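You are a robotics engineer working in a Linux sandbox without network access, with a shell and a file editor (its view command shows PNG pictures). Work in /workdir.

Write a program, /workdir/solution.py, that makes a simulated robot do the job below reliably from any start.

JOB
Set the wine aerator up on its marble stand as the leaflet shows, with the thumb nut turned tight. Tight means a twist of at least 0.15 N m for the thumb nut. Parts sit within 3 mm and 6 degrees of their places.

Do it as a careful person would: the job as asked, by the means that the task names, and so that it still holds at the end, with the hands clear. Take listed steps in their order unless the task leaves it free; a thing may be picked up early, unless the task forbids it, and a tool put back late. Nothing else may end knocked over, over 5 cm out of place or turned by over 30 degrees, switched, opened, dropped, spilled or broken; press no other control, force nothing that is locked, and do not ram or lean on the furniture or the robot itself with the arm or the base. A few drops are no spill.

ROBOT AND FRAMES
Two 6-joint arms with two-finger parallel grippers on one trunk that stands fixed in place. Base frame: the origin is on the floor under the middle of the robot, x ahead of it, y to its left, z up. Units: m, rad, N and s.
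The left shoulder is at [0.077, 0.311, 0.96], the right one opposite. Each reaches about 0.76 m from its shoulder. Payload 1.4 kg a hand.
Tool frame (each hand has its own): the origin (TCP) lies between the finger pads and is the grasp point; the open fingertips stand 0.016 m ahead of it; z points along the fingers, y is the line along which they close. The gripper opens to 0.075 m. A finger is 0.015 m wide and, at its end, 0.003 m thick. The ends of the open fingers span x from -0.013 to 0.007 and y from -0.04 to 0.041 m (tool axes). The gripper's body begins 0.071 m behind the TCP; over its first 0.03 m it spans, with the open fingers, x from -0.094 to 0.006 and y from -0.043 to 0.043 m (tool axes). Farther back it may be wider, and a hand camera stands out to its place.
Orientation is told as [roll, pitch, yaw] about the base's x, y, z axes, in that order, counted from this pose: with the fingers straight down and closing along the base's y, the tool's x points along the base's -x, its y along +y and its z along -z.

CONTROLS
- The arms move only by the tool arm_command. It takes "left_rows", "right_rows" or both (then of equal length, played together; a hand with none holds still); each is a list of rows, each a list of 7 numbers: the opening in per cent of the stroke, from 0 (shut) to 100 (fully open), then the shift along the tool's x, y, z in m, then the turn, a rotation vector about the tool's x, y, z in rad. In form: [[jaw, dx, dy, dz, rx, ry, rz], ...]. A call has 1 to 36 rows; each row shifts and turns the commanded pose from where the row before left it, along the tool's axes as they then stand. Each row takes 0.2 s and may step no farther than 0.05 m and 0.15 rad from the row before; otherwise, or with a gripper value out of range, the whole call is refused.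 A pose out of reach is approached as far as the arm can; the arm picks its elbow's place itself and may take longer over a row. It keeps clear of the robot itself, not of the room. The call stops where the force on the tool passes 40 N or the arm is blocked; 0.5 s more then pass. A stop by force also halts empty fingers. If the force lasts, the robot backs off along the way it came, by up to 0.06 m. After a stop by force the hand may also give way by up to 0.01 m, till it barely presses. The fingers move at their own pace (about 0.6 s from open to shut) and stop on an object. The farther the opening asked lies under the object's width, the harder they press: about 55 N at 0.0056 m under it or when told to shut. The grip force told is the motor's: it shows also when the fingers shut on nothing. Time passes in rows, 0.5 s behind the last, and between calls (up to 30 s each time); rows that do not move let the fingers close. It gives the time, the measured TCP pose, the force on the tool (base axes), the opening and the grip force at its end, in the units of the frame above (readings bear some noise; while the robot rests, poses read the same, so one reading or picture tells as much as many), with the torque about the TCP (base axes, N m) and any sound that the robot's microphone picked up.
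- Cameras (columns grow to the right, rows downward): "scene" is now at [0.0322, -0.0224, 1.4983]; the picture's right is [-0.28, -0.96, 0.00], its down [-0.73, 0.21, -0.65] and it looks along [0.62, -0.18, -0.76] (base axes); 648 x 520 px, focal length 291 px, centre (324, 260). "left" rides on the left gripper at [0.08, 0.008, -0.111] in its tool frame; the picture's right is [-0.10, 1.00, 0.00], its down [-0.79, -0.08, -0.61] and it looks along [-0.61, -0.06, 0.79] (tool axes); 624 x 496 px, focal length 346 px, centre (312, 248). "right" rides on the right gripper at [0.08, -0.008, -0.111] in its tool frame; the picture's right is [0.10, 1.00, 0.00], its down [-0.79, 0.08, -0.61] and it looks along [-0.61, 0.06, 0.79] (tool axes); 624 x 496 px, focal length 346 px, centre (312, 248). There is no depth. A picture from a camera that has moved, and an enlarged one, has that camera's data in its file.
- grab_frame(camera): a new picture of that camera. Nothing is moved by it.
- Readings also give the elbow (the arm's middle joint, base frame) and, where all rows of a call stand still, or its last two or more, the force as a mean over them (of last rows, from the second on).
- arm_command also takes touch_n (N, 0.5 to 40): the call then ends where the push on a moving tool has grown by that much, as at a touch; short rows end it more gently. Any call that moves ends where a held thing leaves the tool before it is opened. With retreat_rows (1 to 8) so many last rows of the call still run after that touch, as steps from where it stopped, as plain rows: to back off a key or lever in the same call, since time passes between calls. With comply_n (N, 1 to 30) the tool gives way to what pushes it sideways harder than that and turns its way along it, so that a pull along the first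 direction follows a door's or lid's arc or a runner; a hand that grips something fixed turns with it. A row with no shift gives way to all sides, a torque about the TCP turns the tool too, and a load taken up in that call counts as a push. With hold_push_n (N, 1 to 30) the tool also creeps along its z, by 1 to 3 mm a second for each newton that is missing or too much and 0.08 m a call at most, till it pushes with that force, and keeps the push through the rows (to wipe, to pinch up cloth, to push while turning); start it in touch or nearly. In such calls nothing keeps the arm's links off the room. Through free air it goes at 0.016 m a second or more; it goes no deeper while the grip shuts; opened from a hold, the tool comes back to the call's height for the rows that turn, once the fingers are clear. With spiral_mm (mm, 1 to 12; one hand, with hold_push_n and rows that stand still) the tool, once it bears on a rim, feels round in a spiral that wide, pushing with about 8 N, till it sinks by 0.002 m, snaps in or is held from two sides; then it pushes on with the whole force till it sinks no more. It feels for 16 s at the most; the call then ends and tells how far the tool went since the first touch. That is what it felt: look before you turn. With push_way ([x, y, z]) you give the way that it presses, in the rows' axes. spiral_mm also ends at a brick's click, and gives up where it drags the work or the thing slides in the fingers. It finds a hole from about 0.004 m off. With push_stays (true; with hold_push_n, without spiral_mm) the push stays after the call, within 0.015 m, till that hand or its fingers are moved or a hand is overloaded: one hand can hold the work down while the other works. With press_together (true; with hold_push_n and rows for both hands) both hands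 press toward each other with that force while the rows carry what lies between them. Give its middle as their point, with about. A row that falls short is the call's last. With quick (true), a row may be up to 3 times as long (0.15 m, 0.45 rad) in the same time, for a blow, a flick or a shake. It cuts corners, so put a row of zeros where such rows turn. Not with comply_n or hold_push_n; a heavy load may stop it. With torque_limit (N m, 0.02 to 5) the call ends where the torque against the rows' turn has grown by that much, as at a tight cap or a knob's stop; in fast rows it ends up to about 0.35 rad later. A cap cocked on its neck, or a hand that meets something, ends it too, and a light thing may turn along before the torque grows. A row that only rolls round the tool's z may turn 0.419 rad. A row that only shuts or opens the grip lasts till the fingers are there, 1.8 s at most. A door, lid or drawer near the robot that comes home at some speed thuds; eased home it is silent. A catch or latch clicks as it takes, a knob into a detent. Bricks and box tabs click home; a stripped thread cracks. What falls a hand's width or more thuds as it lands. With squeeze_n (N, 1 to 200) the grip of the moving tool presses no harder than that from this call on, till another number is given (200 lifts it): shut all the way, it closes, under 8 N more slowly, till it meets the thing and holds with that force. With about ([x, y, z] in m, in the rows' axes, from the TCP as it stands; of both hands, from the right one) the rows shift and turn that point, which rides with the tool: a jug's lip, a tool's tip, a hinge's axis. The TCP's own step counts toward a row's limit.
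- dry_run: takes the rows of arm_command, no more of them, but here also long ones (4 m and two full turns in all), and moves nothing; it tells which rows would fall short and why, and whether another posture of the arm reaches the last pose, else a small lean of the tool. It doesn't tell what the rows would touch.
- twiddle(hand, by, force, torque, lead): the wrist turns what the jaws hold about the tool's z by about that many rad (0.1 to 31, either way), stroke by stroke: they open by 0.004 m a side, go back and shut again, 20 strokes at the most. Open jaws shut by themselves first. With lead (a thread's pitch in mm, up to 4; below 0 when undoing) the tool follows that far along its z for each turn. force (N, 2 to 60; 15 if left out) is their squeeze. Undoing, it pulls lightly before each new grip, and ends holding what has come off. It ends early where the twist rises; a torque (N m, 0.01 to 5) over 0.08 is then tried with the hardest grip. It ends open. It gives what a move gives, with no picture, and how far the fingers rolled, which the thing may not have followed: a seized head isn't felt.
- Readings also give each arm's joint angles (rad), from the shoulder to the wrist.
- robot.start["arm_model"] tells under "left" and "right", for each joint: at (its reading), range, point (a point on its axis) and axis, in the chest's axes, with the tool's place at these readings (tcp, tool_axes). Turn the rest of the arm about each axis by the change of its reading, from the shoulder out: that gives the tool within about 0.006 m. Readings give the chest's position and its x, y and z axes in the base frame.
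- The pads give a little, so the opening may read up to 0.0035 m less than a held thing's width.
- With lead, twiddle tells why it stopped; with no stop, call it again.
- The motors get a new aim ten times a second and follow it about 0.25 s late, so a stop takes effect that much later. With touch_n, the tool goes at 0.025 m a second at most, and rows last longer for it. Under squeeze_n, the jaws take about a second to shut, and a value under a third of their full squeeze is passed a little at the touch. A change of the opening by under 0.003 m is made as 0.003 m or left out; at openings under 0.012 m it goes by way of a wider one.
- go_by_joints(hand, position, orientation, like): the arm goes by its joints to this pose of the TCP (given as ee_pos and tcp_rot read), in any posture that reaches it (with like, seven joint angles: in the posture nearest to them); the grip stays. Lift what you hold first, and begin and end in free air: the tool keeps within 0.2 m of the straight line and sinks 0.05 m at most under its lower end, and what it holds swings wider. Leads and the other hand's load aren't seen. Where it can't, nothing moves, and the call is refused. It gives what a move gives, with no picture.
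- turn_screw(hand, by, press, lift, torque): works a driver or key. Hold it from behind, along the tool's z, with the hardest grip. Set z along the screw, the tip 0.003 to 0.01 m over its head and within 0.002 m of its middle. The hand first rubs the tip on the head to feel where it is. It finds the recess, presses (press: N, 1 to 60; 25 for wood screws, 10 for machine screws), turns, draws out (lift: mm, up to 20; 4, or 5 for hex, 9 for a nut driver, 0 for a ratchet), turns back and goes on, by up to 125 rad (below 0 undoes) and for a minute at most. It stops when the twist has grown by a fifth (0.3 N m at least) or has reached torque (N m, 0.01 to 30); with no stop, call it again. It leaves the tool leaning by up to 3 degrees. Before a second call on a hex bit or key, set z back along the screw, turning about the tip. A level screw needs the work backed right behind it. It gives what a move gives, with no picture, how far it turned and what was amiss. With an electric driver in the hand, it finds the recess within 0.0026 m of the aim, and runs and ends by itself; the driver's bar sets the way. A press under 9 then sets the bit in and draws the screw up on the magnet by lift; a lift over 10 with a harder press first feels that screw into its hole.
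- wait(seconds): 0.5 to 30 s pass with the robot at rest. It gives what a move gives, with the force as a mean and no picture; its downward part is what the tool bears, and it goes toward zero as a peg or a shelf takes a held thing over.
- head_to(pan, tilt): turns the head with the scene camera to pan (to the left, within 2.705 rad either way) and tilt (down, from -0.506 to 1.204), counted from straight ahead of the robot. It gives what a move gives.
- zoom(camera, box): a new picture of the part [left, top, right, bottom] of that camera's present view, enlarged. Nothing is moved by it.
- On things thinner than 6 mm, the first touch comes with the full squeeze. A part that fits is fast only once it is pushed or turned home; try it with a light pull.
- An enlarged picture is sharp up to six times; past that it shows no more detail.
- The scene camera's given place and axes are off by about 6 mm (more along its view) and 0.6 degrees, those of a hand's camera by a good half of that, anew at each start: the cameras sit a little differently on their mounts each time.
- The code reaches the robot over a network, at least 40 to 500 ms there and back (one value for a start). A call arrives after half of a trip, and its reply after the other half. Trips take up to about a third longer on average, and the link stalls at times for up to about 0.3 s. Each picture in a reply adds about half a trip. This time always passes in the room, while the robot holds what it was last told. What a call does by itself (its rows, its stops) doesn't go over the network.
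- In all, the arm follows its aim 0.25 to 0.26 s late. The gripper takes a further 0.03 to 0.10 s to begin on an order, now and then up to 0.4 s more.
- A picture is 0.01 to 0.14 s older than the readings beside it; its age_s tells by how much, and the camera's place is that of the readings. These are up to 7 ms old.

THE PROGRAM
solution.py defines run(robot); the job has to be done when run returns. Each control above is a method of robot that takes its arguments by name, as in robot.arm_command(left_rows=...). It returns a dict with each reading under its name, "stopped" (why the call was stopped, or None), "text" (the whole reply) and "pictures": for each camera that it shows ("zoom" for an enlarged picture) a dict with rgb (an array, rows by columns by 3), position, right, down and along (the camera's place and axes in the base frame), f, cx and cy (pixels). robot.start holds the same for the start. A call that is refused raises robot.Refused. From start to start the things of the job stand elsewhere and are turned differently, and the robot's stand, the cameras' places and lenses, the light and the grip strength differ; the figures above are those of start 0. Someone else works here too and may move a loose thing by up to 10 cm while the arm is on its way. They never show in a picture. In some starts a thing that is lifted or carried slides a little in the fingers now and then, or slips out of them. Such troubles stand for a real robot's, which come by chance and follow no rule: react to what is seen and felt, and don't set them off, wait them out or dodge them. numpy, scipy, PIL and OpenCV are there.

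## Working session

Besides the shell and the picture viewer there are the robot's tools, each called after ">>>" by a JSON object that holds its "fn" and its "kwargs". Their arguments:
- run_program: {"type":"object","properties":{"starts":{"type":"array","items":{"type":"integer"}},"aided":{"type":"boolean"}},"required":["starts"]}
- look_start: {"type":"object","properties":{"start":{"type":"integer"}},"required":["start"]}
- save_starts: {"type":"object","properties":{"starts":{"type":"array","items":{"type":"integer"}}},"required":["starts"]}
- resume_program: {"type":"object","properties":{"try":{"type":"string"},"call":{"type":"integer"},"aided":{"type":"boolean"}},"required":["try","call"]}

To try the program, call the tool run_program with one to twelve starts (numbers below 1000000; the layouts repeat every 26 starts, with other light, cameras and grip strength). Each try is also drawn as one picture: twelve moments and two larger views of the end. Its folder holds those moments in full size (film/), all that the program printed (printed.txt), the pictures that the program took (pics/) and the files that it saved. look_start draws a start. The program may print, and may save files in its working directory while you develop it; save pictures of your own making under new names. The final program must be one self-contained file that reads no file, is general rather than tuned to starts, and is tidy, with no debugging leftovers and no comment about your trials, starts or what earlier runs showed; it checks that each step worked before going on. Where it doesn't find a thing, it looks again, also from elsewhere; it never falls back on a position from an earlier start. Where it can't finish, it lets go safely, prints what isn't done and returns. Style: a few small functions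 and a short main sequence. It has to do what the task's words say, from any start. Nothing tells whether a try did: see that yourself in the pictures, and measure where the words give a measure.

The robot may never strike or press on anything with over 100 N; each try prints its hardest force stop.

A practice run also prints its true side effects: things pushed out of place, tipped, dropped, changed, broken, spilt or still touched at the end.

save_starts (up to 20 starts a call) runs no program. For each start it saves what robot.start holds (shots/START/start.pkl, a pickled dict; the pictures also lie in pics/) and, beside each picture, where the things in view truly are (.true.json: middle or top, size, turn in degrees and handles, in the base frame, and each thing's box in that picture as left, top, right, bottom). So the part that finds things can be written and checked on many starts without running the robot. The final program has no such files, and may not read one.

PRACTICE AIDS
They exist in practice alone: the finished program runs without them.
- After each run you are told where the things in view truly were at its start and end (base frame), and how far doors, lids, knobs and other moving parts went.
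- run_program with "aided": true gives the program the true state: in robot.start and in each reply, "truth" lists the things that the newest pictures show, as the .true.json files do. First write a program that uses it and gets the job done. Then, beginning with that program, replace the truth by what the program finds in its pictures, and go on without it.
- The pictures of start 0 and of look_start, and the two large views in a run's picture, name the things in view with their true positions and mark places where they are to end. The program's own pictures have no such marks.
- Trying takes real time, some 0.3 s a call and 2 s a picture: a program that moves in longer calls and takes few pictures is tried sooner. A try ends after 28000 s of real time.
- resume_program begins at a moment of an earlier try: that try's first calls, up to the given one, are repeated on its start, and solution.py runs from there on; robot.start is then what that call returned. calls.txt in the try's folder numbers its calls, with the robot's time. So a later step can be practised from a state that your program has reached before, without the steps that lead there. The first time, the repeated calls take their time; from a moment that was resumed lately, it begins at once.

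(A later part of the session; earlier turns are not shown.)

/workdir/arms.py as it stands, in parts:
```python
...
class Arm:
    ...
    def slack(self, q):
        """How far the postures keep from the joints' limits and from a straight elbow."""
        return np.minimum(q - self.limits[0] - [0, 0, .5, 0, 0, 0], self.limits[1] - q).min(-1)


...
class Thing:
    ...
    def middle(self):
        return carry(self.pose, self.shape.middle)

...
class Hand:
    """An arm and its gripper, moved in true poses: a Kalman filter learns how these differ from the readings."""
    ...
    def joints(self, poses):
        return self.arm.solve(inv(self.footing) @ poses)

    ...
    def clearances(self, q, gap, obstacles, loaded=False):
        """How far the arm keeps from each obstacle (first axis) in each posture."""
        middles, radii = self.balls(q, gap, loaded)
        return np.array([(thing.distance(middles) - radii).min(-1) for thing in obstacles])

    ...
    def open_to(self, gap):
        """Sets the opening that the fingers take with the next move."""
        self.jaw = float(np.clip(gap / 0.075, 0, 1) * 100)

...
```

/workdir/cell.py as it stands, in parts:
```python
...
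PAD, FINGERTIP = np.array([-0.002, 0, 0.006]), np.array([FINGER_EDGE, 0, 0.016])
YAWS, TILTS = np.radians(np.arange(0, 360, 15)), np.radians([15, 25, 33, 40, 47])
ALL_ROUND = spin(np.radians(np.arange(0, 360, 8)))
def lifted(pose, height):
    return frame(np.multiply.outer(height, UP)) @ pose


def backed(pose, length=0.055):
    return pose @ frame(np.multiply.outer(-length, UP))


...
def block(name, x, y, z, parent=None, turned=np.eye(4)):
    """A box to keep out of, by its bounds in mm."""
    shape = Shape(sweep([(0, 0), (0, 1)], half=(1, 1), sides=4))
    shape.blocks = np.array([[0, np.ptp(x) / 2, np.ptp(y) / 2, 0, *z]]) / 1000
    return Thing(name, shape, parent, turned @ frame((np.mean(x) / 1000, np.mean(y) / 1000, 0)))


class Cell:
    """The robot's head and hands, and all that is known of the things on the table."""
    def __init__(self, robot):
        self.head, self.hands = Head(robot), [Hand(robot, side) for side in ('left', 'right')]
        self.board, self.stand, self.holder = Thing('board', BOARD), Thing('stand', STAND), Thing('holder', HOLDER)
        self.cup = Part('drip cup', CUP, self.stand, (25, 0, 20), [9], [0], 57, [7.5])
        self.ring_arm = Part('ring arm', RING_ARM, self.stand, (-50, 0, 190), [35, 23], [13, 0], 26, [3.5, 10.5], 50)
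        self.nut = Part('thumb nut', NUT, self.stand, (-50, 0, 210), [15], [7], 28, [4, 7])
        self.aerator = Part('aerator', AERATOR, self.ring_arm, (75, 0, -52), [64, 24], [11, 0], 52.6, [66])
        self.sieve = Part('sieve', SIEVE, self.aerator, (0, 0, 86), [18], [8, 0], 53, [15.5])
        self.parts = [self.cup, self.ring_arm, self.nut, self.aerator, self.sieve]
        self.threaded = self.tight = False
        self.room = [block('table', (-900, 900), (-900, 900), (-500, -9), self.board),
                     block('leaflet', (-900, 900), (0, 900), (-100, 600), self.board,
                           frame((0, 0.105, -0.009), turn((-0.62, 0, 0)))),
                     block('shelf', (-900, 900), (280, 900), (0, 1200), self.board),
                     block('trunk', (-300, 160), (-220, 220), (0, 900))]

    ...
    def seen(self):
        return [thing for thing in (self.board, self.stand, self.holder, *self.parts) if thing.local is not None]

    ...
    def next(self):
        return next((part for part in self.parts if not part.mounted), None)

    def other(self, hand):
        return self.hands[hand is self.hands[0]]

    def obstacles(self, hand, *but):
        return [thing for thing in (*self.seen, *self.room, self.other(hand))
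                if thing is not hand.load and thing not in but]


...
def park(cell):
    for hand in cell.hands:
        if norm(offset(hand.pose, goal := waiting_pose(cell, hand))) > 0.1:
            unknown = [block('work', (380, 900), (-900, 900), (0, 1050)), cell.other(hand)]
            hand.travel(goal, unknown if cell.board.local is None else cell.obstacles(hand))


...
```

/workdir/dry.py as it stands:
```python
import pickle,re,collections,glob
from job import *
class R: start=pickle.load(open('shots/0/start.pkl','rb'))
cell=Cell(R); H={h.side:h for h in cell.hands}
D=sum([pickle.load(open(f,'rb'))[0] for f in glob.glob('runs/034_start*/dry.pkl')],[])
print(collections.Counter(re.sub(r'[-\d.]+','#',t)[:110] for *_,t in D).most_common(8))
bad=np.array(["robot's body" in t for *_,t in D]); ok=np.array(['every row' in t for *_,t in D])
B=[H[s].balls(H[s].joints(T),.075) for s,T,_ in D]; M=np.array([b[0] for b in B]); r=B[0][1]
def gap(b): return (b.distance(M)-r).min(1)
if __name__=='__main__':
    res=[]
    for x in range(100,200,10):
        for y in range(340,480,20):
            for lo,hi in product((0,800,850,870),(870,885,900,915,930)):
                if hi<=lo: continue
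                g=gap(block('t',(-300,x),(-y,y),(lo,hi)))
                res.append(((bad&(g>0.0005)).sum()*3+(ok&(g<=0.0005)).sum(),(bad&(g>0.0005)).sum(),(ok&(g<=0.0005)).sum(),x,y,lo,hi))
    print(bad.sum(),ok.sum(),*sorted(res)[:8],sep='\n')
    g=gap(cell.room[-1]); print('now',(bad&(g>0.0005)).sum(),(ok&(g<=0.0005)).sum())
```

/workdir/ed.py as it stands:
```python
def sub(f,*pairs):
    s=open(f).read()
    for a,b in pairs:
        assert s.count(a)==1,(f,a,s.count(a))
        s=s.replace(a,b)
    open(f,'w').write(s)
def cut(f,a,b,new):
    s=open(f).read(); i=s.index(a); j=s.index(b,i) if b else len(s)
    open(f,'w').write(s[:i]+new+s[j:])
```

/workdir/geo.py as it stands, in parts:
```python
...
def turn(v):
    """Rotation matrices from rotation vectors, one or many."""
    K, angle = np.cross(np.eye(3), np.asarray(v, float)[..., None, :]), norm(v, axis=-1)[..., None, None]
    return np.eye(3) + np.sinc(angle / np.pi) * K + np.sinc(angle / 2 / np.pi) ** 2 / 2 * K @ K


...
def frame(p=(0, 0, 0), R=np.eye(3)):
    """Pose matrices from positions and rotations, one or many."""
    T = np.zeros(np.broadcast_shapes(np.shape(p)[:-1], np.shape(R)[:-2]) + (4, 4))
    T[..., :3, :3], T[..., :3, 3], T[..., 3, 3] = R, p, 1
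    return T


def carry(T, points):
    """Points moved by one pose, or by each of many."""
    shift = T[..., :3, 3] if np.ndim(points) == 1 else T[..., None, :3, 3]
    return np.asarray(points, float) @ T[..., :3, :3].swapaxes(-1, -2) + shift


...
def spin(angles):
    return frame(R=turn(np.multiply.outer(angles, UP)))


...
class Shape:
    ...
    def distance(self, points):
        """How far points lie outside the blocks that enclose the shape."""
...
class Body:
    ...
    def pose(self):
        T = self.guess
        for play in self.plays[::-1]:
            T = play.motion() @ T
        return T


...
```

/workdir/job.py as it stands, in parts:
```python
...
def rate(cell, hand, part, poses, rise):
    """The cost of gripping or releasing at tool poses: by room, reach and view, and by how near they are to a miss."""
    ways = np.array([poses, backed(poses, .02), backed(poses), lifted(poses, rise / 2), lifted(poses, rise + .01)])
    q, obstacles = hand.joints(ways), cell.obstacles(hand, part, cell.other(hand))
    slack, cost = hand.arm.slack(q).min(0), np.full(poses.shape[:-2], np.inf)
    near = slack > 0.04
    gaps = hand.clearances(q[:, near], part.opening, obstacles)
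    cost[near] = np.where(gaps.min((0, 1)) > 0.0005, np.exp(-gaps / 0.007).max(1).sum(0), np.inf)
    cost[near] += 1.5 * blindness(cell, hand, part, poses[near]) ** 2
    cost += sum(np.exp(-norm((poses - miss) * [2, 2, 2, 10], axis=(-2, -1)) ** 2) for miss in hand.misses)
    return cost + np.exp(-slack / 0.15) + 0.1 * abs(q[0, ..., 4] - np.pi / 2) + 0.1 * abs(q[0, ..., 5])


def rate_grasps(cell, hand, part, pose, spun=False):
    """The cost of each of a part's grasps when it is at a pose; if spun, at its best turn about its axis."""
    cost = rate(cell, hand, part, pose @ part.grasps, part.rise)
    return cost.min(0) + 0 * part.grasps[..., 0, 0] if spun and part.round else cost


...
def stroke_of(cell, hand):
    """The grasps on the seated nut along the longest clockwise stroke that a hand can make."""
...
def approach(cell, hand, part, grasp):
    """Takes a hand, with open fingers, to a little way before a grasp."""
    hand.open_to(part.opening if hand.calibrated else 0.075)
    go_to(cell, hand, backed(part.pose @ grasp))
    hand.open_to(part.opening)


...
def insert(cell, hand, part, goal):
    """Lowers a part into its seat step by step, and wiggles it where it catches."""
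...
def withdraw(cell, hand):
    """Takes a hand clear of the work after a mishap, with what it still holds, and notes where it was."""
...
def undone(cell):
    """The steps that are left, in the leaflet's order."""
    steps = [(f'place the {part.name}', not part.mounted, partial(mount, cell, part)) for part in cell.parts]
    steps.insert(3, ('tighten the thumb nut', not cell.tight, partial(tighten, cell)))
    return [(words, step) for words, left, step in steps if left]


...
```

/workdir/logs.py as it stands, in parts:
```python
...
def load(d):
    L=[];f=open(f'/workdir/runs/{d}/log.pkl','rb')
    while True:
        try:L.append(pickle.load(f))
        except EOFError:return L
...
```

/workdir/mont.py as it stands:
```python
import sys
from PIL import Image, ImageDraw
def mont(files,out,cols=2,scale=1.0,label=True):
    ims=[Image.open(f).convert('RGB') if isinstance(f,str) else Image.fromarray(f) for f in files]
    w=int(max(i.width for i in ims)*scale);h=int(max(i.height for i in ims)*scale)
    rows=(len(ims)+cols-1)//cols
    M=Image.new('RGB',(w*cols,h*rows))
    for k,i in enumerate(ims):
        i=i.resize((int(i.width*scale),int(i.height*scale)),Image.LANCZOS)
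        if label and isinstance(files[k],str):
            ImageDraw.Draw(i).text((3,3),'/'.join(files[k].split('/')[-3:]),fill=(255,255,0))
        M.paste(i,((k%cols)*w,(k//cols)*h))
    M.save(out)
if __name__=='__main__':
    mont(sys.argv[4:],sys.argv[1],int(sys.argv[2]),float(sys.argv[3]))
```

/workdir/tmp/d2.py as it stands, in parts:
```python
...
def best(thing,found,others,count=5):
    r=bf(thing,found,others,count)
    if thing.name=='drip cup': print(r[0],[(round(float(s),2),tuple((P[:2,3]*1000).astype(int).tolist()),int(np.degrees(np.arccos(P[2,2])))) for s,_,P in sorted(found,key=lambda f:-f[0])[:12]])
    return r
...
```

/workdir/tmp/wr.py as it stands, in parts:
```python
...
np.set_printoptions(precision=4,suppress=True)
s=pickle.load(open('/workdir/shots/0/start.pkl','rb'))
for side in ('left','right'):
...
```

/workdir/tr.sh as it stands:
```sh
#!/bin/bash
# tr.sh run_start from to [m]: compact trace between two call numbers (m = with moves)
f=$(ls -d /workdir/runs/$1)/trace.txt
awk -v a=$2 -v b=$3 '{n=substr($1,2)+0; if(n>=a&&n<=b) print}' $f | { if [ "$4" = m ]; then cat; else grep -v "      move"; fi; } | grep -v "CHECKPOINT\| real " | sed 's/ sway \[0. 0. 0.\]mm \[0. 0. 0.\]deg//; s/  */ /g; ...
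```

```bash
cd /workdir && python - <<'EOF'
from ed import *
sub('cell.py',("""                     block('trunk', (-300, 160), (-220, 220), (0, 900))]""","""                     block('trunk', (-300, 165), (-430, 430), (0, 855)),
                     *(block('shoulder', (-50, 110), (y - 75, y + 75), (0, 985)) for y in (-311, 311))]"""))
EOF
cat > tmp/p.py <<'EOF'
import sys; sys.path.insert(0,'/workdir')
from dry import *
d=np.min([gap(b) for b in cell.room[-3:]],0); print((bad&(d>.0005)).sum(),(ok&(d<=.0005)).sum(),np.sort(d[bad])[-8:].round(3))
EOF
OPENBLAS_NUM_THREADS=1 python tmp/p.py | tail -1
cat > lay.py <<'EOF'
"""dev: true layouts, from shots"""
import json,glob,pickle
from job import *
NAMES={'stand':'marble aerator stand','cup':'drip cup','ring_arm':'ring arm','nut':'thumb nut','aerator':'wine aerator','sieve':'sediment sieve'}
def truth(n):
    T={}
    for f in glob.glob(f'/workdir/shots/{n}/pics/*.true.json'):
        for t in json.load(open(f))['things']: T[t['name']]=t
    return T
def board_of(T):
    b=T.get('black work board')
    return b and frame([*b['centre'][:2],.769])@spin(np.radians(b['yaw']))
if __name__=='__main__':
    for n in range(26):
        T=truth(n)
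        if not T: continue
        B=board_of(T)
        if B is None: B=frame((.468,0,.769))@spin(-np.pi/2)
        y=np.degrees(np.arctan2(B[1,0],B[0,0]))
        print(n,(B[:2,3]*1000).round().astype(int),round(y),*[f"{k[:3]}({','.join(str(int(round(v*1000))) for v in carry(inv(B),T[v]['centre'])[:2])}{','+str(round((T[v]['yaw']-y+180)%360-180)) if k in('stand','ring_arm') else ''}{' t%d'%T[v]['tilt'] if T[v]['tilt']>3 else ''})" for k,v in NAMES.items() if v in T])
EOF
python lay.py
```

```text
3 80 [0.    0.    0.    0.    0.    0.001 0.001 0.001]
0 [468   0] -90 sta(5,40,0) cup(-125,-55) rin(-170,50,0) nut(6,-96) aer(202,-51) sie(187,51)
1 [418  50] -90 sta(5,40,0) cup(-125,-55) rin(-170,50,0) nut(-58,-111 t41) aer(133,5) sie(256,-54 t28)
2 [437 -58] -45 sta(5,40,0) cup(-156,50) rin(-249,106,91) nut(-205,-49) aer(-23,-61) sie(240,4)
3 [465 -68] -90 sta(5,40,0) cup(-84,-56) rin(-178,26,-174) nut(-205,-50) aer(158,33) sie(40,-78)
4 [508 -58] -45 sta(5,40,0) cup(-143,-34) rin(-170,50,0) nut(-58,-89) aer(199,-95) sie(59,-95)
5 [468   0] -90 sta(5,40,0) cup(-74,-69) rin(-170,50,0) nut(-261,90 t15) aer(49,-73) sie(181,62)
6 [437  84] -45 sta(6,40,0) cup(-66,-95) rin(-170,49,0) nut(-182,-46) aer(69,-74) sie(229,-35)
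7 [518  50] -90 sta(32,39,4) cup(46,-91) rin(-170,50,0) nut(-205,-50) aer(157,-96) sie(257,-26 t25)
8 [459 -85] -45 sta(4,40,0) cup(-125,-56) rin(-171,49,0) nut(-62,-68) aer(85,-68) sie(240,-76)
9 [464  41] -90 sta(5,40,0) cup(-36,-80) rin(-170,51,0) nut(-173,-10) aer(159,38) sie(260,-5 t21)
10 [418  50] -90 sta(5,40,0) cup(-81,-61) rin(-170,50,0) nut(18,-77) aer(164,47) sie(249,-47)
11 [435  10] -45 sta(5,40,0) cup(134,6) rin(-175,42,163) nut(-206,-49) aer(-42,-88) sie(177,-98)
12 [468   0] -90 sta(5,40,0) cup(-16,-80) rin(-170,50,0) nut(-142,-60) aer(233,65) sie(216,-21)
13 [463  39] -89 sta(6,40,0) cup(-125,-55) rin(-169,50,0) nut(-205,-49) aer(-6,-73) sie(256,18 t26)
14 [543 -22] -45 sta(6,40,0) cup(-75,-62) rin(-170,49,0) nut(-140,-41) aer(136,-45) sie(54,-106 t27)
15 [468   0] -90 sta(9,-17,64) cup(-134,-56) rin(-170,50,0) nut(-205,-50) aer(225,-51) sie(205,40)
16 [468   0] -90 sta(5,40,0) cup(-16,-79) rin(-170,50,0) nut(-218,-10) aer(166,-87) sie(168,42)
17 [418  50] -90 sta(5,40,0) cup(-45,-65) rin(-170,50,0) nut(62,-44) aer(132,10) sie(261,43 t20)
18 [518  50] -90 sta(-2,-14,-89) cup(-137,-31) rin(-170,50,0) nut(-205,-50) aer(117,33) sie(241,23)
19 [402 119] -45 sta(4,40,0) cup(-125,-56) rin(-180,62,-170) nut(-82,-122 t82) aer(136,45) sie(0,-62)
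20 [427  12] -45 sta(4,40,0) cup(-86,-74) rin(-170,50,0) nut(-205,-51) aer(4,-62) sie(231,32)
```

```bash
cd /workdir
ls runs/032_start19/ov/*.jpg | tail -12 | xargs -n1 basename | tr '\n' ' '; ./tr.sh 032_start19 0 13 | cut -c1-120;  ./tr.sh 032_start19 105 121 | cut -c1-120; ls runs/032_start19/pics/*.png | tail -5; python mont.py tmp/m.png 3 0.66 $(ls runs/032_start19/ov/*.jpg | tail -6 | head -4) $(ls runs/032_start19/pics/*.png | tail -2)
```

```text
0098.jpg 0100.jpg 0102.jpg 0104.jpg 0107.jpg 0109.jpg 0110.jpg 0111.jpg 0112.jpg 0113.jpg 0114.jpg 0116.jpg [0] way 0 [0.0079 0.0792] 1
[1] way 0 [-0.0544 0.0792] 61
[5] found stand 0.8864 p[438.5 152.1 770.] yaw-45.1 tilt0.0
[6] fit scene x6.0 stand0.87 sway [2.1 -1.2 -7.1]mm [0.3 -0. -0.2]deg 
[7] found board 0.877 p[405.1 127.6 770.] yaw-44.6 tilt0.0
[8] fit scene x3.2 board0.88 stand0.85 sway [0.3 -0.5 -2.3]mm [0.1 -0. -0.]deg 
[9] fit scene x6.0 stand0.88 
[13] found ring arm 0.9285 p[357.7 273.3 769.7] yaw146.2 tilt0.7
[13] found aerator 0.9089 p[535.3 63.5 769.9] yaw-45.1 tilt0.3
[13] found holder 0.926 p[470.4 0.2 770.] yaw-44.5 tilt0.0
[13] found sieve 0.9064 p[362.4 83.3 769.3] yaw-44.6 tilt0.3
[13] found drip cup 0.8868 p[277. 175.4 771.4] yaw-44.5 tilt0.7
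[13] found thumb nut 0.7697 p[255.2 93.7 771.9] yaw-45.4 tilt41.6
[13] vs truth: stand [5. 8. 1.] cup[-2 -1 2] arm[-2 0 1] nut[-3 -2 5] aerator[1 1 0] sieve[0 0 0]
[13] plan drip cup right 1.038 (8,3) False
[13] way 0.08131 [0.1378 0.1113] 1
[107] fit left x2.8 stand0.91 arm0.93 sway [-0.4 -1.3 -0.1]mm [-0. -0. -0.2]deg 
[107] seat ring arm [-0.7 0.5 0.9]mm [1.9 1.2 0.1]deg
[107] way 0.01214 [0.0421 0.1443] 1
[109] fit scene x6.0 stand0.93 
[110] fit scene x6.0 holder0.91 
[111] fit scene x6.0 arm0.93 
[111] seat ring arm [-0.1 0. 0.3]mm [2. 1. 0.1]deg
[112] fit scene x6.0 nut0.73 
[112] seat thumb nut [-146.9 -93.9 -208.6]mm [-28.1 31.2 0.9]deg
[113] fit scene x6.0 aerator0.91 
[114] fit scene x6.0 sieve0.94 
[114] vs truth: stand [4. 8. 1.] cup[0 1 0] arm[0 0 0] nut[-3 -2 5] aerator[1 1 0] sieve[0 0 -1]
[114] plan thumb nut left 0.7018 (6,7) False
[114] way 0.002559 [0.1462 0.0371] 61
[116] fit left x2.0 nut0.63 sway [1.6 2.4 -0.2]mm [0.3 -0. 0.2]deg 
[117] study thumb nut 0.4935 p[251.8 92.7 777.1] yaw-55.3 tilt92.3
[117] MISHAP the thumb nut is not where it was
runs/032_start19/pics/133_zoom.png
runs/032_start19/pics/134_zoom.png
runs/032_start19/pics/135_zoom.png
runs/032_start19/pics/137_zoom.png
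runs/032_start19/pics/139_zoom.png
```

View /workdir/tmp/m.png

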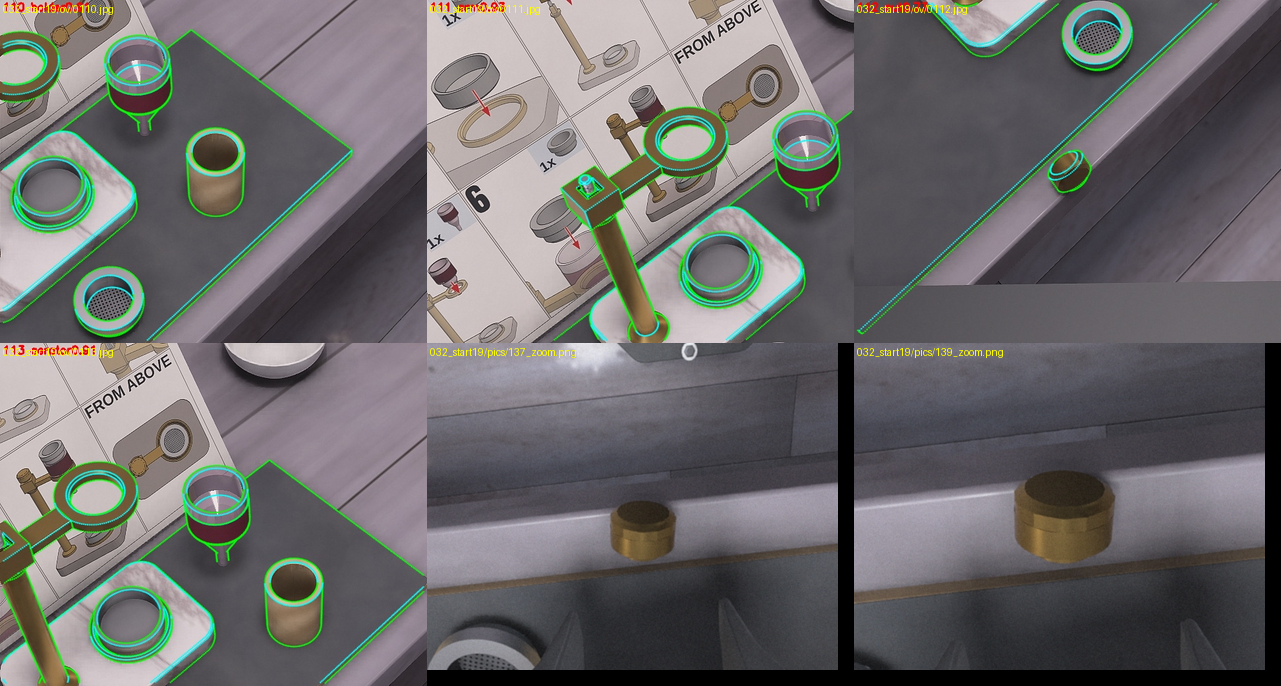

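```bash
cd /workdir && cat > t7.py <<'EOF'
"""dev: plans a whole job offline, with faked motion, on true or random layouts"""
import sys,time,job,arms,cell as C,harness
from lay import *
def fake(s,moves,**k):
    for m in moves: s.reading=s.reading@m
    s.gap=s.load.width if s.load else s.jaw*.00075
arms.Hand.command=fake
class L: covered=[]
job.examine=C.examine=lambda *a,**k:L
job.study=lambda *a:None
class R: start=pickle.load(open('/workdir/shots/0/start.pkl','rb')); Refused=KeyError
LOG=[]
job.note=lambda *a: LOG.append(f"{a[1].split()[-1][:3]}:{a[2][0]}{a[3]:.1f}{'R' if a[5] else ''}") if a[0]=='plan' else None
def rest(part,p,yaw,tilt=0,way=0):
    Rm=turn(np.radians(tilt)*np.array([-np.sin(way),np.cos(way),0]))@turn(yaw*UP)
    return frame(p,Rm)@frame(-part.shape.middle)
def new():
    c=Cell(R)
    for h in c.hands: h.calibrated=True; h.reading=h.rest; h.grip=(lambda h:lambda gap,**k:(h.open_to(gap),setattr(h,'gap',gap or c.next.width)))(h)
    return c
def true_cell(n):
    c=new(); T=truth(n); B=board_of(T)
    if B is None: B=frame((.468,0,.769))@spin(-np.pi/2)
    c.board.put(B); c.holder.put(B@frame((.135,-.045,0)))
    for k,v in NAMES.items():
        t=T[v]; p=getattr(c,k); loc=carry(inv(B),t['centre'])
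        out=B[:3,0]*np.sign(loc[0]) if abs(loc[0])-.25>abs(loc[1])-.1 else B[:3,1]*np.sign(loc[1])
        p.put(rest(p,t['centre'],np.radians(t['yaw']),t['tilt'],np.arctan2(out[1],out[0])))
    return c
BOARDS=[(468,0,-90),(418,50,-90),(437,-58,-45),(465,-68,-90),(508,-58,-45),(437,84,-45),(518,50,-90),(459,-85,-45),(543,-22,-45),(402,119,-45),(427,12,-45),(518,-50,-90)]
def random_cell(n):
    g=np.random.default_rng(n); c=new(); x,y,a=BOARDS[n%len(BOARDS)]; B=frame((x/1000,y/1000,.769))@spin(np.radians(a))
    c.board.put(B); c.holder.put(B@frame((.135,-.045,0)))
    for p,xy,prob,reach in ((c.stand,(5,40),.2,.06),(c.ring_arm,(-170,50),.25,.08),(c.cup,(-125,-55),.75,.2),(c.nut,(-205,-50),.65,.25),(c.aerator,(135,-45),.95,.16),(c.sieve,(205,40),.9,.2)):
        move=g.random()<prob
        for k in range(5000):
            q=np.array(xy)/1000+(move or k>0)*g.uniform(-reach,reach,2); T=B@rest(p,[*q,p.shape.middle[2]],(move or k>0)*g.uniform(-np.pi,np.pi))
            if not(move or k) and p is c.aerator: break
            h=carry(T,p.shape.hull)
            if (abs(q)<[.25,.1]).all() and (p is not c.stand or (abs(carry(inv(B),h)[:,:2])<[.25,.1]).all()) and all(o.distance(h).min()>.006 and p.shape.distance(carry(inv(T),o.hull)).min()>.006 for o in c.seen[1:]): break
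        p.put(T)
    return c
def play(c):
    LOG.clear(); park(c)
    for _ in range(12):
        if not undone(c): return 'ok'
        try:
            if not c.tight and c.nut.mounted:
                h,s=max(((h,stroke_of(c,h)) for h in c.hands),key=lambda o:len(o[1])); LOG.append(f'stroke:{h.side[0]}{len(s)}')
                if len(s)<10: return 'FAIL stroke'
                approach(c,h,c.nut,s[0]); c.tight=True; c.nut.local=c.nut.place
            else: undone(c)[0][1]()
            park(c)
        except Mishap as m:
            LOG.append(f'[{m}]')
            if sum('[' in l for l in LOG)>2: return 'FAIL'
            for h in c.hands: withdraw(c,h)
            with suppress(Mishap): park(c)
    return 'FAIL rounds'
def one(n):
    c=true_cell(n) if n<26 else random_cell(n); t=time.time()
    return f"{n} {play(c)} {' '.join(LOG)} {time.time()-t:.0f}s"
if __name__=='__main__':
    from multiprocessing import Pool
    N=sum([list(range(*map(int,a.split(':')))) if ':' in a else [int(a)] for a in sys.argv[1:]],[])
    for r in Pool(4).imap(one,N): print(r,flush=True)
EOF
nproc; OPENBLAS_NUM_THREADS=1 python t7.py 0:21
```

```text
2
0 ok cup:r1.1 arm:l0.5 nut:l0.7 stroke:l25 aer:r0.4 sie:r0.5 37s
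1 ok cup:r1.3 arm:l0.5 nut:r1.7 stroke:l27 aer:r0.3 sie:r0.6 48s
2 ok cup:r1.2 arm:l0.9 nut:r0.7 stroke:l27 aer:r0.5 sie:r0.4 40s
3 ok cup:r1.2 arm:l1.7R arm:l0.8 nut:r0.7 stroke:r25 aer:r0.3 sie:r0.5 40s
4 ok cup:r1.1 arm:r0.4 nut:l0.7 stroke:l23 aer:r0.8 sie:r0.5 30s
5 ok cup:r1.2 arm:l0.5 nut:l1.5 stroke:l25 aer:r0.3 sie:r0.5 39s
6 ok cup:l1.4 arm:l0.7 nut:r0.8 stroke:l27 aer:l0.3 sie:r1.0 43s
7 FAIL cup:l1.2 arm:l0.6 nut:l0.8 stroke:l23 [the aerator cannot be gripped where it lies] [the aerator cannot be gripped where it lies] [the aerator cannot be gripped where it lies] 19s
8 ok cup:r1.3 arm:r0.5 nut:l0.7 stroke:r27 aer:r0.6 sie:r0.4 37s
9 ok cup:l1.1 arm:l0.5 nut:l0.7 stroke:l25 aer:r0.3 sie:r0.7 32s
10 ok cup:l1.1 arm:l0.5 nut:l0.7 stroke:l27 aer:r0.3 sie:l0.4 44s
11 ok cup:r2.9 arm:l2.0R arm:r0.5 nut:r0.7 stroke:l27 aer:l0.4 sie:r0.5 58s
12 ok cup:r1.1 arm:l0.5 nut:l0.7 stroke:l25 aer:r0.3 sie:r0.5 39s
13 ok cup:r1.3 arm:l0.5 nut:l0.7 stroke:l25 aer:r0.3 sie:r0.7 37s
14 FAIL cup:r1.3 arm:l0.6 nut:l0.7 stroke:l23 [the aerator cannot be gripped where it lies] [the aerator cannot be gripped where it lies] [the aerator cannot be gripped where it lies] 20s
15 ok cup:r1.3 arm:l0.7 nut:l0.7 stroke:l27 aer:r0.5 sie:r0.5 38s
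16 ok cup:r1.1 arm:l0.5 nut:l0.7 stroke:l25 aer:r0.4 sie:r0.6 41s
17 ok cup:l1.3 arm:l0.5 nut:l1.2 stroke:l27 aer:r0.3 sie:r0.6 44s
18 ok cup:l1.0 arm:l1.3R arm:l0.6 nut:l0.8 stroke:l23 aer:r0.3 sie:r0.4 38s
19 FAIL cup:r1.1 arm:l1.8R arm:l0.8 [the thumb nut cannot be gripped where it lies] [the thumb nut cannot be gripped where it lies] [the thumb nut cannot be gripped where it lies] 19s
20 ok cup:r2.1 arm:l0.6 nut:r0.7 stroke:l27 aer:l0.5 sie:r0.5 23s
```

```bash
cd /workdir && sed -i 's/np.radians(\[15, 25, 33, 40, 47\])/np.radians([15, 25, 33, 40, 47, 54, 62, 70])/' cell.py && sed -i 's/Pool(4)/Pool(2)/' t7.py && python - <<'EOF'
from ed import *
sub('t7.py',("""LOG.append(f"{a[1].split()[-1][:3]}:{a[2][0]}{a[3]:.1f}{'R' if a[5] else ''}")""","""LOG.append(f"{a[1].split()[-1][:3]}:{a[2][0]}{a[3]:.1f}/{round(np.degrees(TILTS[a[4][1]//(2 if a[1] in('ring arm','thumb nut') else 1)]))}{'R' if a[5] else ''}")"""))
EOF
OPENBLAS_NUM_THREADS=1 python t7.py 0 1 4 7 11 14 18 19 100:124
```

```text
0 ok cup:r1.1/33 arm:l0.5/47 nut:l0.7/47 stroke:l25 aer:r0.4/47 sie:r0.5/47 18s
1 ok cup:r1.3/40 arm:l0.5/40 nut:r1.7/47 stroke:l27 aer:r0.3/47 sie:l0.5/62 24s
4 ok cup:r1.1/40 arm:r0.4/47 nut:l0.7/47 stroke:l23 aer:r0.6/62 sie:r0.5/47 17s
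7 ok cup:l1.2/40 arm:l0.6/47 nut:l0.8/47 stroke:l23 aer:r0.4/54 sie:r0.7/54 16s
11 ok cup:r2.9/25 arm:l1.9/33R arm:l0.9/25 nut:r0.7/40 stroke:l27 aer:l0.4/40 sie:r0.5/47 26s
14 ok cup:r1.3/40 arm:l0.6/47 nut:l0.7/47 stroke:l23 aer:r0.7/62 sie:l1.1/62 16s
18 ok cup:l1.0/33 arm:l1.3/25R arm:l0.7/47 nut:l0.8/47 stroke:l23 aer:r0.3/54 sie:r0.4/47 17s
19 FAIL cup:r1.1/40 arm:l1.8/15R arm:r0.9/47 [the thumb nut cannot be gripped where it lies] [the thumb nut cannot be gripped where it lies] [the thumb nut cannot be gripped where it lies] 20s
100 ok cup:r1.1/40 arm:r0.5/47 nut:r0.7/47 stroke:l23 aer:r0.7/54 sie:r1.3/54 16s
101 ok cup:r1.0/40 arm:l0.7/25 nut:r0.8/47 stroke:l27 aer:r0.5/62 sie:r1.0/54 13s
102 ok cup:l1.5/40 arm:l2.0/33 nut:l2.8/40 stroke:l27 aer:r0.5/54 sie:r0.5/54 19s
103 ok cup:r1.4/15 arm:r0.5/40 nut:l0.7/47 stroke:r27 aer:r0.5/54 sie:r0.6/40 20s
104 FAIL cup:r1.5/47 arm:l0.6/47 nut:l0.7/47 stroke:l23 aer:r0.9/62 [the sieve cannot be gripped where it lies] [the sieve cannot be gripped where it lies] [the sieve cannot be gripped where it lies] 16s
105 ok cup:r1.4/47 arm:l0.9/15 nut:l1.0/40 stroke:l27 aer:l0.3/40 sie:r0.8/54 20s
106 ok cup:r1.7/40 arm:l0.6/25 nut:r0.8/47 stroke:l27 aer:r0.4/54 sie:r0.6/40 17s
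107 ok cup:r1.5/25 arm:l1.4/25R arm:l0.8/54 nut:r0.8/47 stroke:l19 aer:r0.4/54 sie:r0.4/47 17s
108 ok cup:l1.1/40 arm:l2.6/54 nut:l0.8/40 stroke:l25 aer:r0.3/47 sie:r0.4/47 20s
109 FAIL cup:l1.1/25 arm:l0.5/40 [the thumb nut cannot be gripped where it lies] [the thumb nut cannot be gripped where it lies] [the thumb nut cannot be gripped where it lies] 18s
110 ok cup:r1.1/25 arm:l1.1/15R arm:r0.4/33 nut:r0.7/33 stroke:l27 aer:r0.4/54 sie:r0.8/40 25s
111 ok cup:l1.2/40 arm:l1.3/15R arm:r0.4/40 nut:l0.7/47 stroke:r27 aer:r0.3/40 sie:r0.5/33 20s
112 ok cup:r1.2/40 arm:r0.7/47 nut:r0.7/47 stroke:l27 aer:r0.6/62 sie:r0.6/47 16s
113 ok cup:r1.4/47 arm:l0.7/25 nut:r0.7/47 stroke:l27 aer:l1.2/33 sie:r0.5/47 17s
114 ok cup:l1.2/40 arm:l0.7/40 nut:l0.8/47 stroke:l23 aer:r0.3/62 sie:l0.5/54 16s
115 ok cup:r1.4/15 arm:r2.4/25 nut:l0.7/47 stroke:r27 aer:r0.5/54 sie:r0.6/47 18s
116 ok cup:r1.1/40 arm:r0.5/47 nut:l0.7/47 stroke:l23 aer:l3.1/62 sie:r3.7/47R sie:r0.5/54 22s
117 FAIL cup:r1.1/40 arm:l0.9/15 [the thumb nut cannot be gripped where it lies] [the thumb nut cannot be gripped where it lies] [the thumb nut cannot be gripped where it lies] 16s
118 ok cup:r1.1/25 arm:l1.0/25 nut:r0.7/47 stroke:l27 aer:r0.4/54 sie:r0.4/47 15s
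119 ok cup:r1.1/40 arm:l1.5/54 nut:l1.0/47 stroke:l19 aer:r0.3/54 sie:r0.5/47 14s
120 ok cup:r1.1/33 arm:l0.5/47 nut:l1.0/47 stroke:l25 aer:r0.5/47 sie:r0.5/47 21s
121 ok cup:l1.2/25 arm:l0.5/40 nut:l0.8/33 stroke:l27 aer:r0.4/47 sie:r0.4/47 21s
122 ok cup:r1.2/25 arm:r0.5/33 nut:l0.8/40 stroke:l27 aer:r0.6/40 sie:r0.4/40 18s
123 ok cup:r1.3/33 arm:l1.1/47 nut:r0.7/47 stroke:r25 aer:r0.3/47 sie:r0.5/40 17s
```

```bash
cd /workdir && cat > t8.py <<'EOF'
"""dev: why a part cannot be planned: t8.py layout part"""
from t7 import *
n=int(sys.argv[1]); c=true_cell(n) if n<26 else random_cell(n); part=getattr(c,sys.argv[2])
for p in c.parts[:c.parts.index(part)]: p.put(p.home,p.base)
print(*[f"{t.name}{(carry(inv(c.board.pose),t.middle)[:2]*1000).round()}" for t in c.seen],'base',part.middle.round(3))
for h in c.hands:
    a,b=rate_grasps(c,h,part,part.pose),rate_grasps(c,h,part,part.home,True)
    print(h.side,'take',a.min(0).round(1),'give',b.min(0).round(1))
    P=part.pose@part.grasps; W=np.array([P,backed(P,.02),backed(P),lifted(P,part.rise+.01)]); q=h.joints(W); sl=h.arm.slack(q).min(0); ob=c.obstacles(h,part,c.other(h))
    g=h.clearances(q,part.opening,ob).min(1); best=np.where(sl>.04,g.min(0),-1)
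    for k in np.argsort(-best.ravel())[:2]:
        i,j=np.unravel_index(k,best.shape); print('  ',i,j,round(sl[i,j],2),{o.name:round(x*1000,1) for o,x in zip(ob,g[:,i,j].tolist()) if x<.01})
EOF
for a in "104 sieve" "109 nut" "117 nut" "19 nut"; do OPENBLAS_NUM_THREADS=1 python t8.py $a; done
```

```text
board[0. 0.] stand[ 5. 40.] holder[135. -45.] drip cup[30. 40.] ring arm[ 0. 40.] thumb nut[-45.  40.] aerator[30. 40.] sieve[205.  40.] base [ 0.716 -0.139  0.781]
left take [inf inf inf inf inf inf inf inf] give [inf inf inf inf inf 0.9 0.2 0.3]
   0 0 -0.29 {'board': 0.0, 'stand': -20.6, 'drip cup': 0.0, 'ring arm': -35.3, 'thumb nut': -22.7, 'aerator': -33.6, 'table': 0.0}
   0 1 -0.29 {'board': 0.0, 'stand': -21.7, 'drip cup': 0.0, 'ring arm': -37.3, 'thumb nut': -26.5, 'aerator': -41.6, 'table': 4.1}
right take [inf inf inf inf inf inf inf inf] give [inf inf inf inf inf 0.4 0.2 0.3]
   2 5 0.1 {'board': 6.1, 'stand': 3.5, 'holder': -2.5, 'ring arm': 4.8, 'aerator': -0.2}
   5 5 0.33 {'board': 7.4, 'holder': -2.7}
board[0. 0.] stand[ 5. 40.] holder[135. -45.] drip cup[30. 40.] ring arm[ 0. 40.] thumb nut[-88.  97.] aerator[231.  47.] sieve[ 38. -88.] base [0.515 0.138 0.778]
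left take [inf inf inf inf inf inf inf inf inf inf inf inf inf inf inf inf] give [inf inf 0.4 0.4 0.3 0.3 0.3 0.2 0.3 0.2 0.3 0.3 0.3 0.3 0.3 0.3]
   9 6 0.66 {'board': 4.8, 'stand': 3.4, 'ring arm': 4.9, 'leaflet': 0.0}
   9 7 0.65 {'board': 7.8, 'stand': 3.4, 'ring arm': 3.7, 'leaflet': 0.0}
right take [inf inf inf inf inf inf inf inf inf inf inf inf inf inf inf inf] give [inf inf inf inf inf inf 1.  1.  0.4 0.3 0.4 0.3 0.4 0.3 0.4 0.3]
   21 14 0.52 {'board': -20.8, 'stand': -14.4, 'drip cup': -7.3, 'ring arm': -20.1, 'table': -24.0, 'leaflet': -24.0}
   21 15 0.52 {'board': -20.8, 'stand': -14.4, 'drip cup': -4.4, 'ring arm': -20.0, 'table': -24.0, 'leaflet': -24.0}
board[0. 0.] stand[ 5. 40.] holder[135. -45.] drip cup[30. 40.] ring arm[-0. 40.] thumb nut[-227.  -89.] aerator[220.  58.] sieve[214. -46.] base [0.178 0.216 0.778]
left take [inf inf inf inf inf inf inf inf inf inf inf inf inf inf inf inf] give [0.7 0.7 0.4 0.3 0.3 0.3 0.3 0.2 0.3 0.2 0.3 0.3 0.3 0.3 0.3 0.3]
   4 1 0.12 {'board': 8.0, 'trunk': -4.9, 'shoulder': 2.3}
   5 1 0.25 {'board': 8.0, 'trunk': -6.2, 'shoulder': 8.8}
right take [inf inf inf inf inf inf inf inf inf inf inf inf inf inf inf inf] give [inf inf inf inf inf inf inf inf 0.5 0.5 0.3 0.2 0.3 0.2 0.3 0.2]
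   23 6 0.43 {'board': 4.7, 'trunk': 0.0}
   23 7 0.42 {'board': 7.7, 'trunk': 0.0}
board[0. 0.] stand[ 4. 40.] holder[135. -45.] drip cup[29. 40.] ring arm[-1. 40.] thumb nut[ -82. -122.] aerator[136.  45.] sieve[ -0. -62.] base [0.258 0.091 0.773]
left take [inf inf inf inf inf inf inf inf inf inf inf inf inf inf inf inf] give [0.7 0.7 0.4 0.3 0.3 0.3 0.3 0.2 0.3 0.2 0.3 0.3 0.3 0.3 0.3 0.3]
   5 14 0.24 {'table': 0.0, 'trunk': -8.0}
   5 15 0.24 {'table': 0.0, 'trunk': -10.1}
right take [inf inf inf inf inf inf inf inf inf inf inf inf inf inf inf inf] give [inf inf inf inf inf inf inf inf 0.5 0.5 0.3 0.2 0.3 0.2 0.3 0.2]
   0 0 -0.74 {'table': -26.3, 'trunk': -55.0}
   0 1 -0.75 {'table': -26.0, 'trunk': -55.0}
```

```bash
cd /workdir && sed -i 's/np.radians(\[15, 25, 33, 40, 47, 54, 62, 70\])/np.radians([15, 25, 33, 40, 47, 54, 62, 70, 80, 90, 100])/' cell.py && python - <<'EOF'
from ed import *
sub('job.py',("""    return cost + np.exp(-slack / 0.15) + 0.1 * abs(q[0, ..., 4] - np.pi / 2) + 0.1 * abs(q[0, ..., 5])""",
"""    cost += (0.68 + poses[..., 2, 2]).clip(0) + 0.1 * abs(q[0, ..., 4] - np.pi / 2) + 0.1 * abs(q[0, ..., 5])
    return cost + np.exp(-slack / 0.15)"""),
("by room, reach and view, and by how near they are to a miss.","by room, view, nearness to a miss, posture and reach."))
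EOF
OPENBLAS_NUM_THREADS=1 python t8.py 19 nut; OPENBLAS_NUM_THREADS=1 python t7.py 19 14 7 4
```

```text
board[0. 0.] stand[ 4. 40.] holder[135. -45.] drip cup[29. 40.] ring arm[-1. 40.] thumb nut[ -82. -122.] aerator[136.  45.] sieve[ -0. -62.] base [0.258 0.091 0.773]
left take [inf inf inf inf inf inf inf inf inf inf inf inf inf inf inf inf inf inf inf inf inf inf] give [0.7 0.7 0.4 0.3 0.3 0.3 0.3 0.2 0.3 0.2 0.4 0.4 0.5 0.5 0.7 0.6 0.9 0.9 1.4 1.3 inf inf]
   7 21 0.43 {'table': 0.2, 'trunk': 8.3}
   5 21 0.2 {'stand': 8.5, 'table': 0.0}
right take [inf inf inf inf inf inf inf inf inf inf inf inf inf inf inf inf inf inf inf inf inf inf] give [inf inf inf inf inf inf inf inf 0.5 0.5 0.4 0.3 0.5 0.4 0.6 0.6 0.8 0.7 1.  0.9 1.6 1.5]
   0 0 -0.74 {'table': -26.3, 'trunk': -55.0}
   0 1 -0.75 {'table': -26.0, 'trunk': -55.0}
19 FAIL cup:r1.1/40 arm:l2.0/15R arm:l1.1/15 [the thumb nut cannot be gripped where it lies] [the thumb nut cannot be gripped where it lies] [the thumb nut cannot be gripped where it lies] 22s
14 ok cup:r1.3/40 arm:l0.6/47 nut:l0.7/47 stroke:l23 aer:r1.1/62 sie:l1.4/62 16s
7 ok cup:l1.2/40 arm:l0.6/47 nut:l0.8/47 stroke:l23 aer:r0.6/54 sie:r0.8/54 16s
4 ok cup:r1.1/40 arm:r0.4/47 nut:l0.7/47 stroke:l23 aer:r0.8/54 sie:r0.5/47 15s
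```

```bash
cd /workdir && python - <<'EOF'
from ed import *
sub('t7.py',("@turn(yaw*UP)","@turn((way if tilt>10 and part.round else yaw)*UP)"))
EOF
OPENBLAS_NUM_THREADS=1 python t8.py 19 nut; OPENBLAS_NUM_THREADS=1 python t7.py 19
```

```text
board[0. 0.] stand[ 4. 40.] holder[135. -45.] drip cup[29. 40.] ring arm[-1. 40.] thumb nut[ -82. -122.] aerator[136.  45.] sieve[ -0. -62.] base [0.258 0.091 0.773]
left take [inf inf inf inf inf inf inf inf inf inf inf inf inf inf inf inf inf inf inf inf 1.5 1.4] give [0.7 0.7 0.4 0.3 0.3 0.3 0.3 0.2 0.3 0.2 0.4 0.4 0.5 0.5 0.7 0.6 0.9 0.9 1.4 1.3 inf inf]
   0 21 0.42 {'table': 2.5}
   0 20 0.41 {'stand': 9.4, 'table': 2.1}
right take [inf inf inf inf inf inf inf inf inf inf inf inf inf inf inf inf inf inf inf inf inf inf] give [inf inf inf inf inf inf inf inf 0.5 0.5 0.4 0.3 0.5 0.4 0.6 0.6 0.8 0.7 1.  0.9 1.6 1.5]
   0 0 -0.86 {'table': -26.0, 'trunk': -55.0}
   0 1 -0.86 {'table': -26.0, 'trunk': -55.0}
19 FAIL cup:r1.1/40 arm:l2.0/15R arm:l1.1/15 [the thumb nut cannot be gripped where it lies] [the thumb nut cannot be gripped where it lies] [the thumb nut cannot be gripped where it lies] 20s
```

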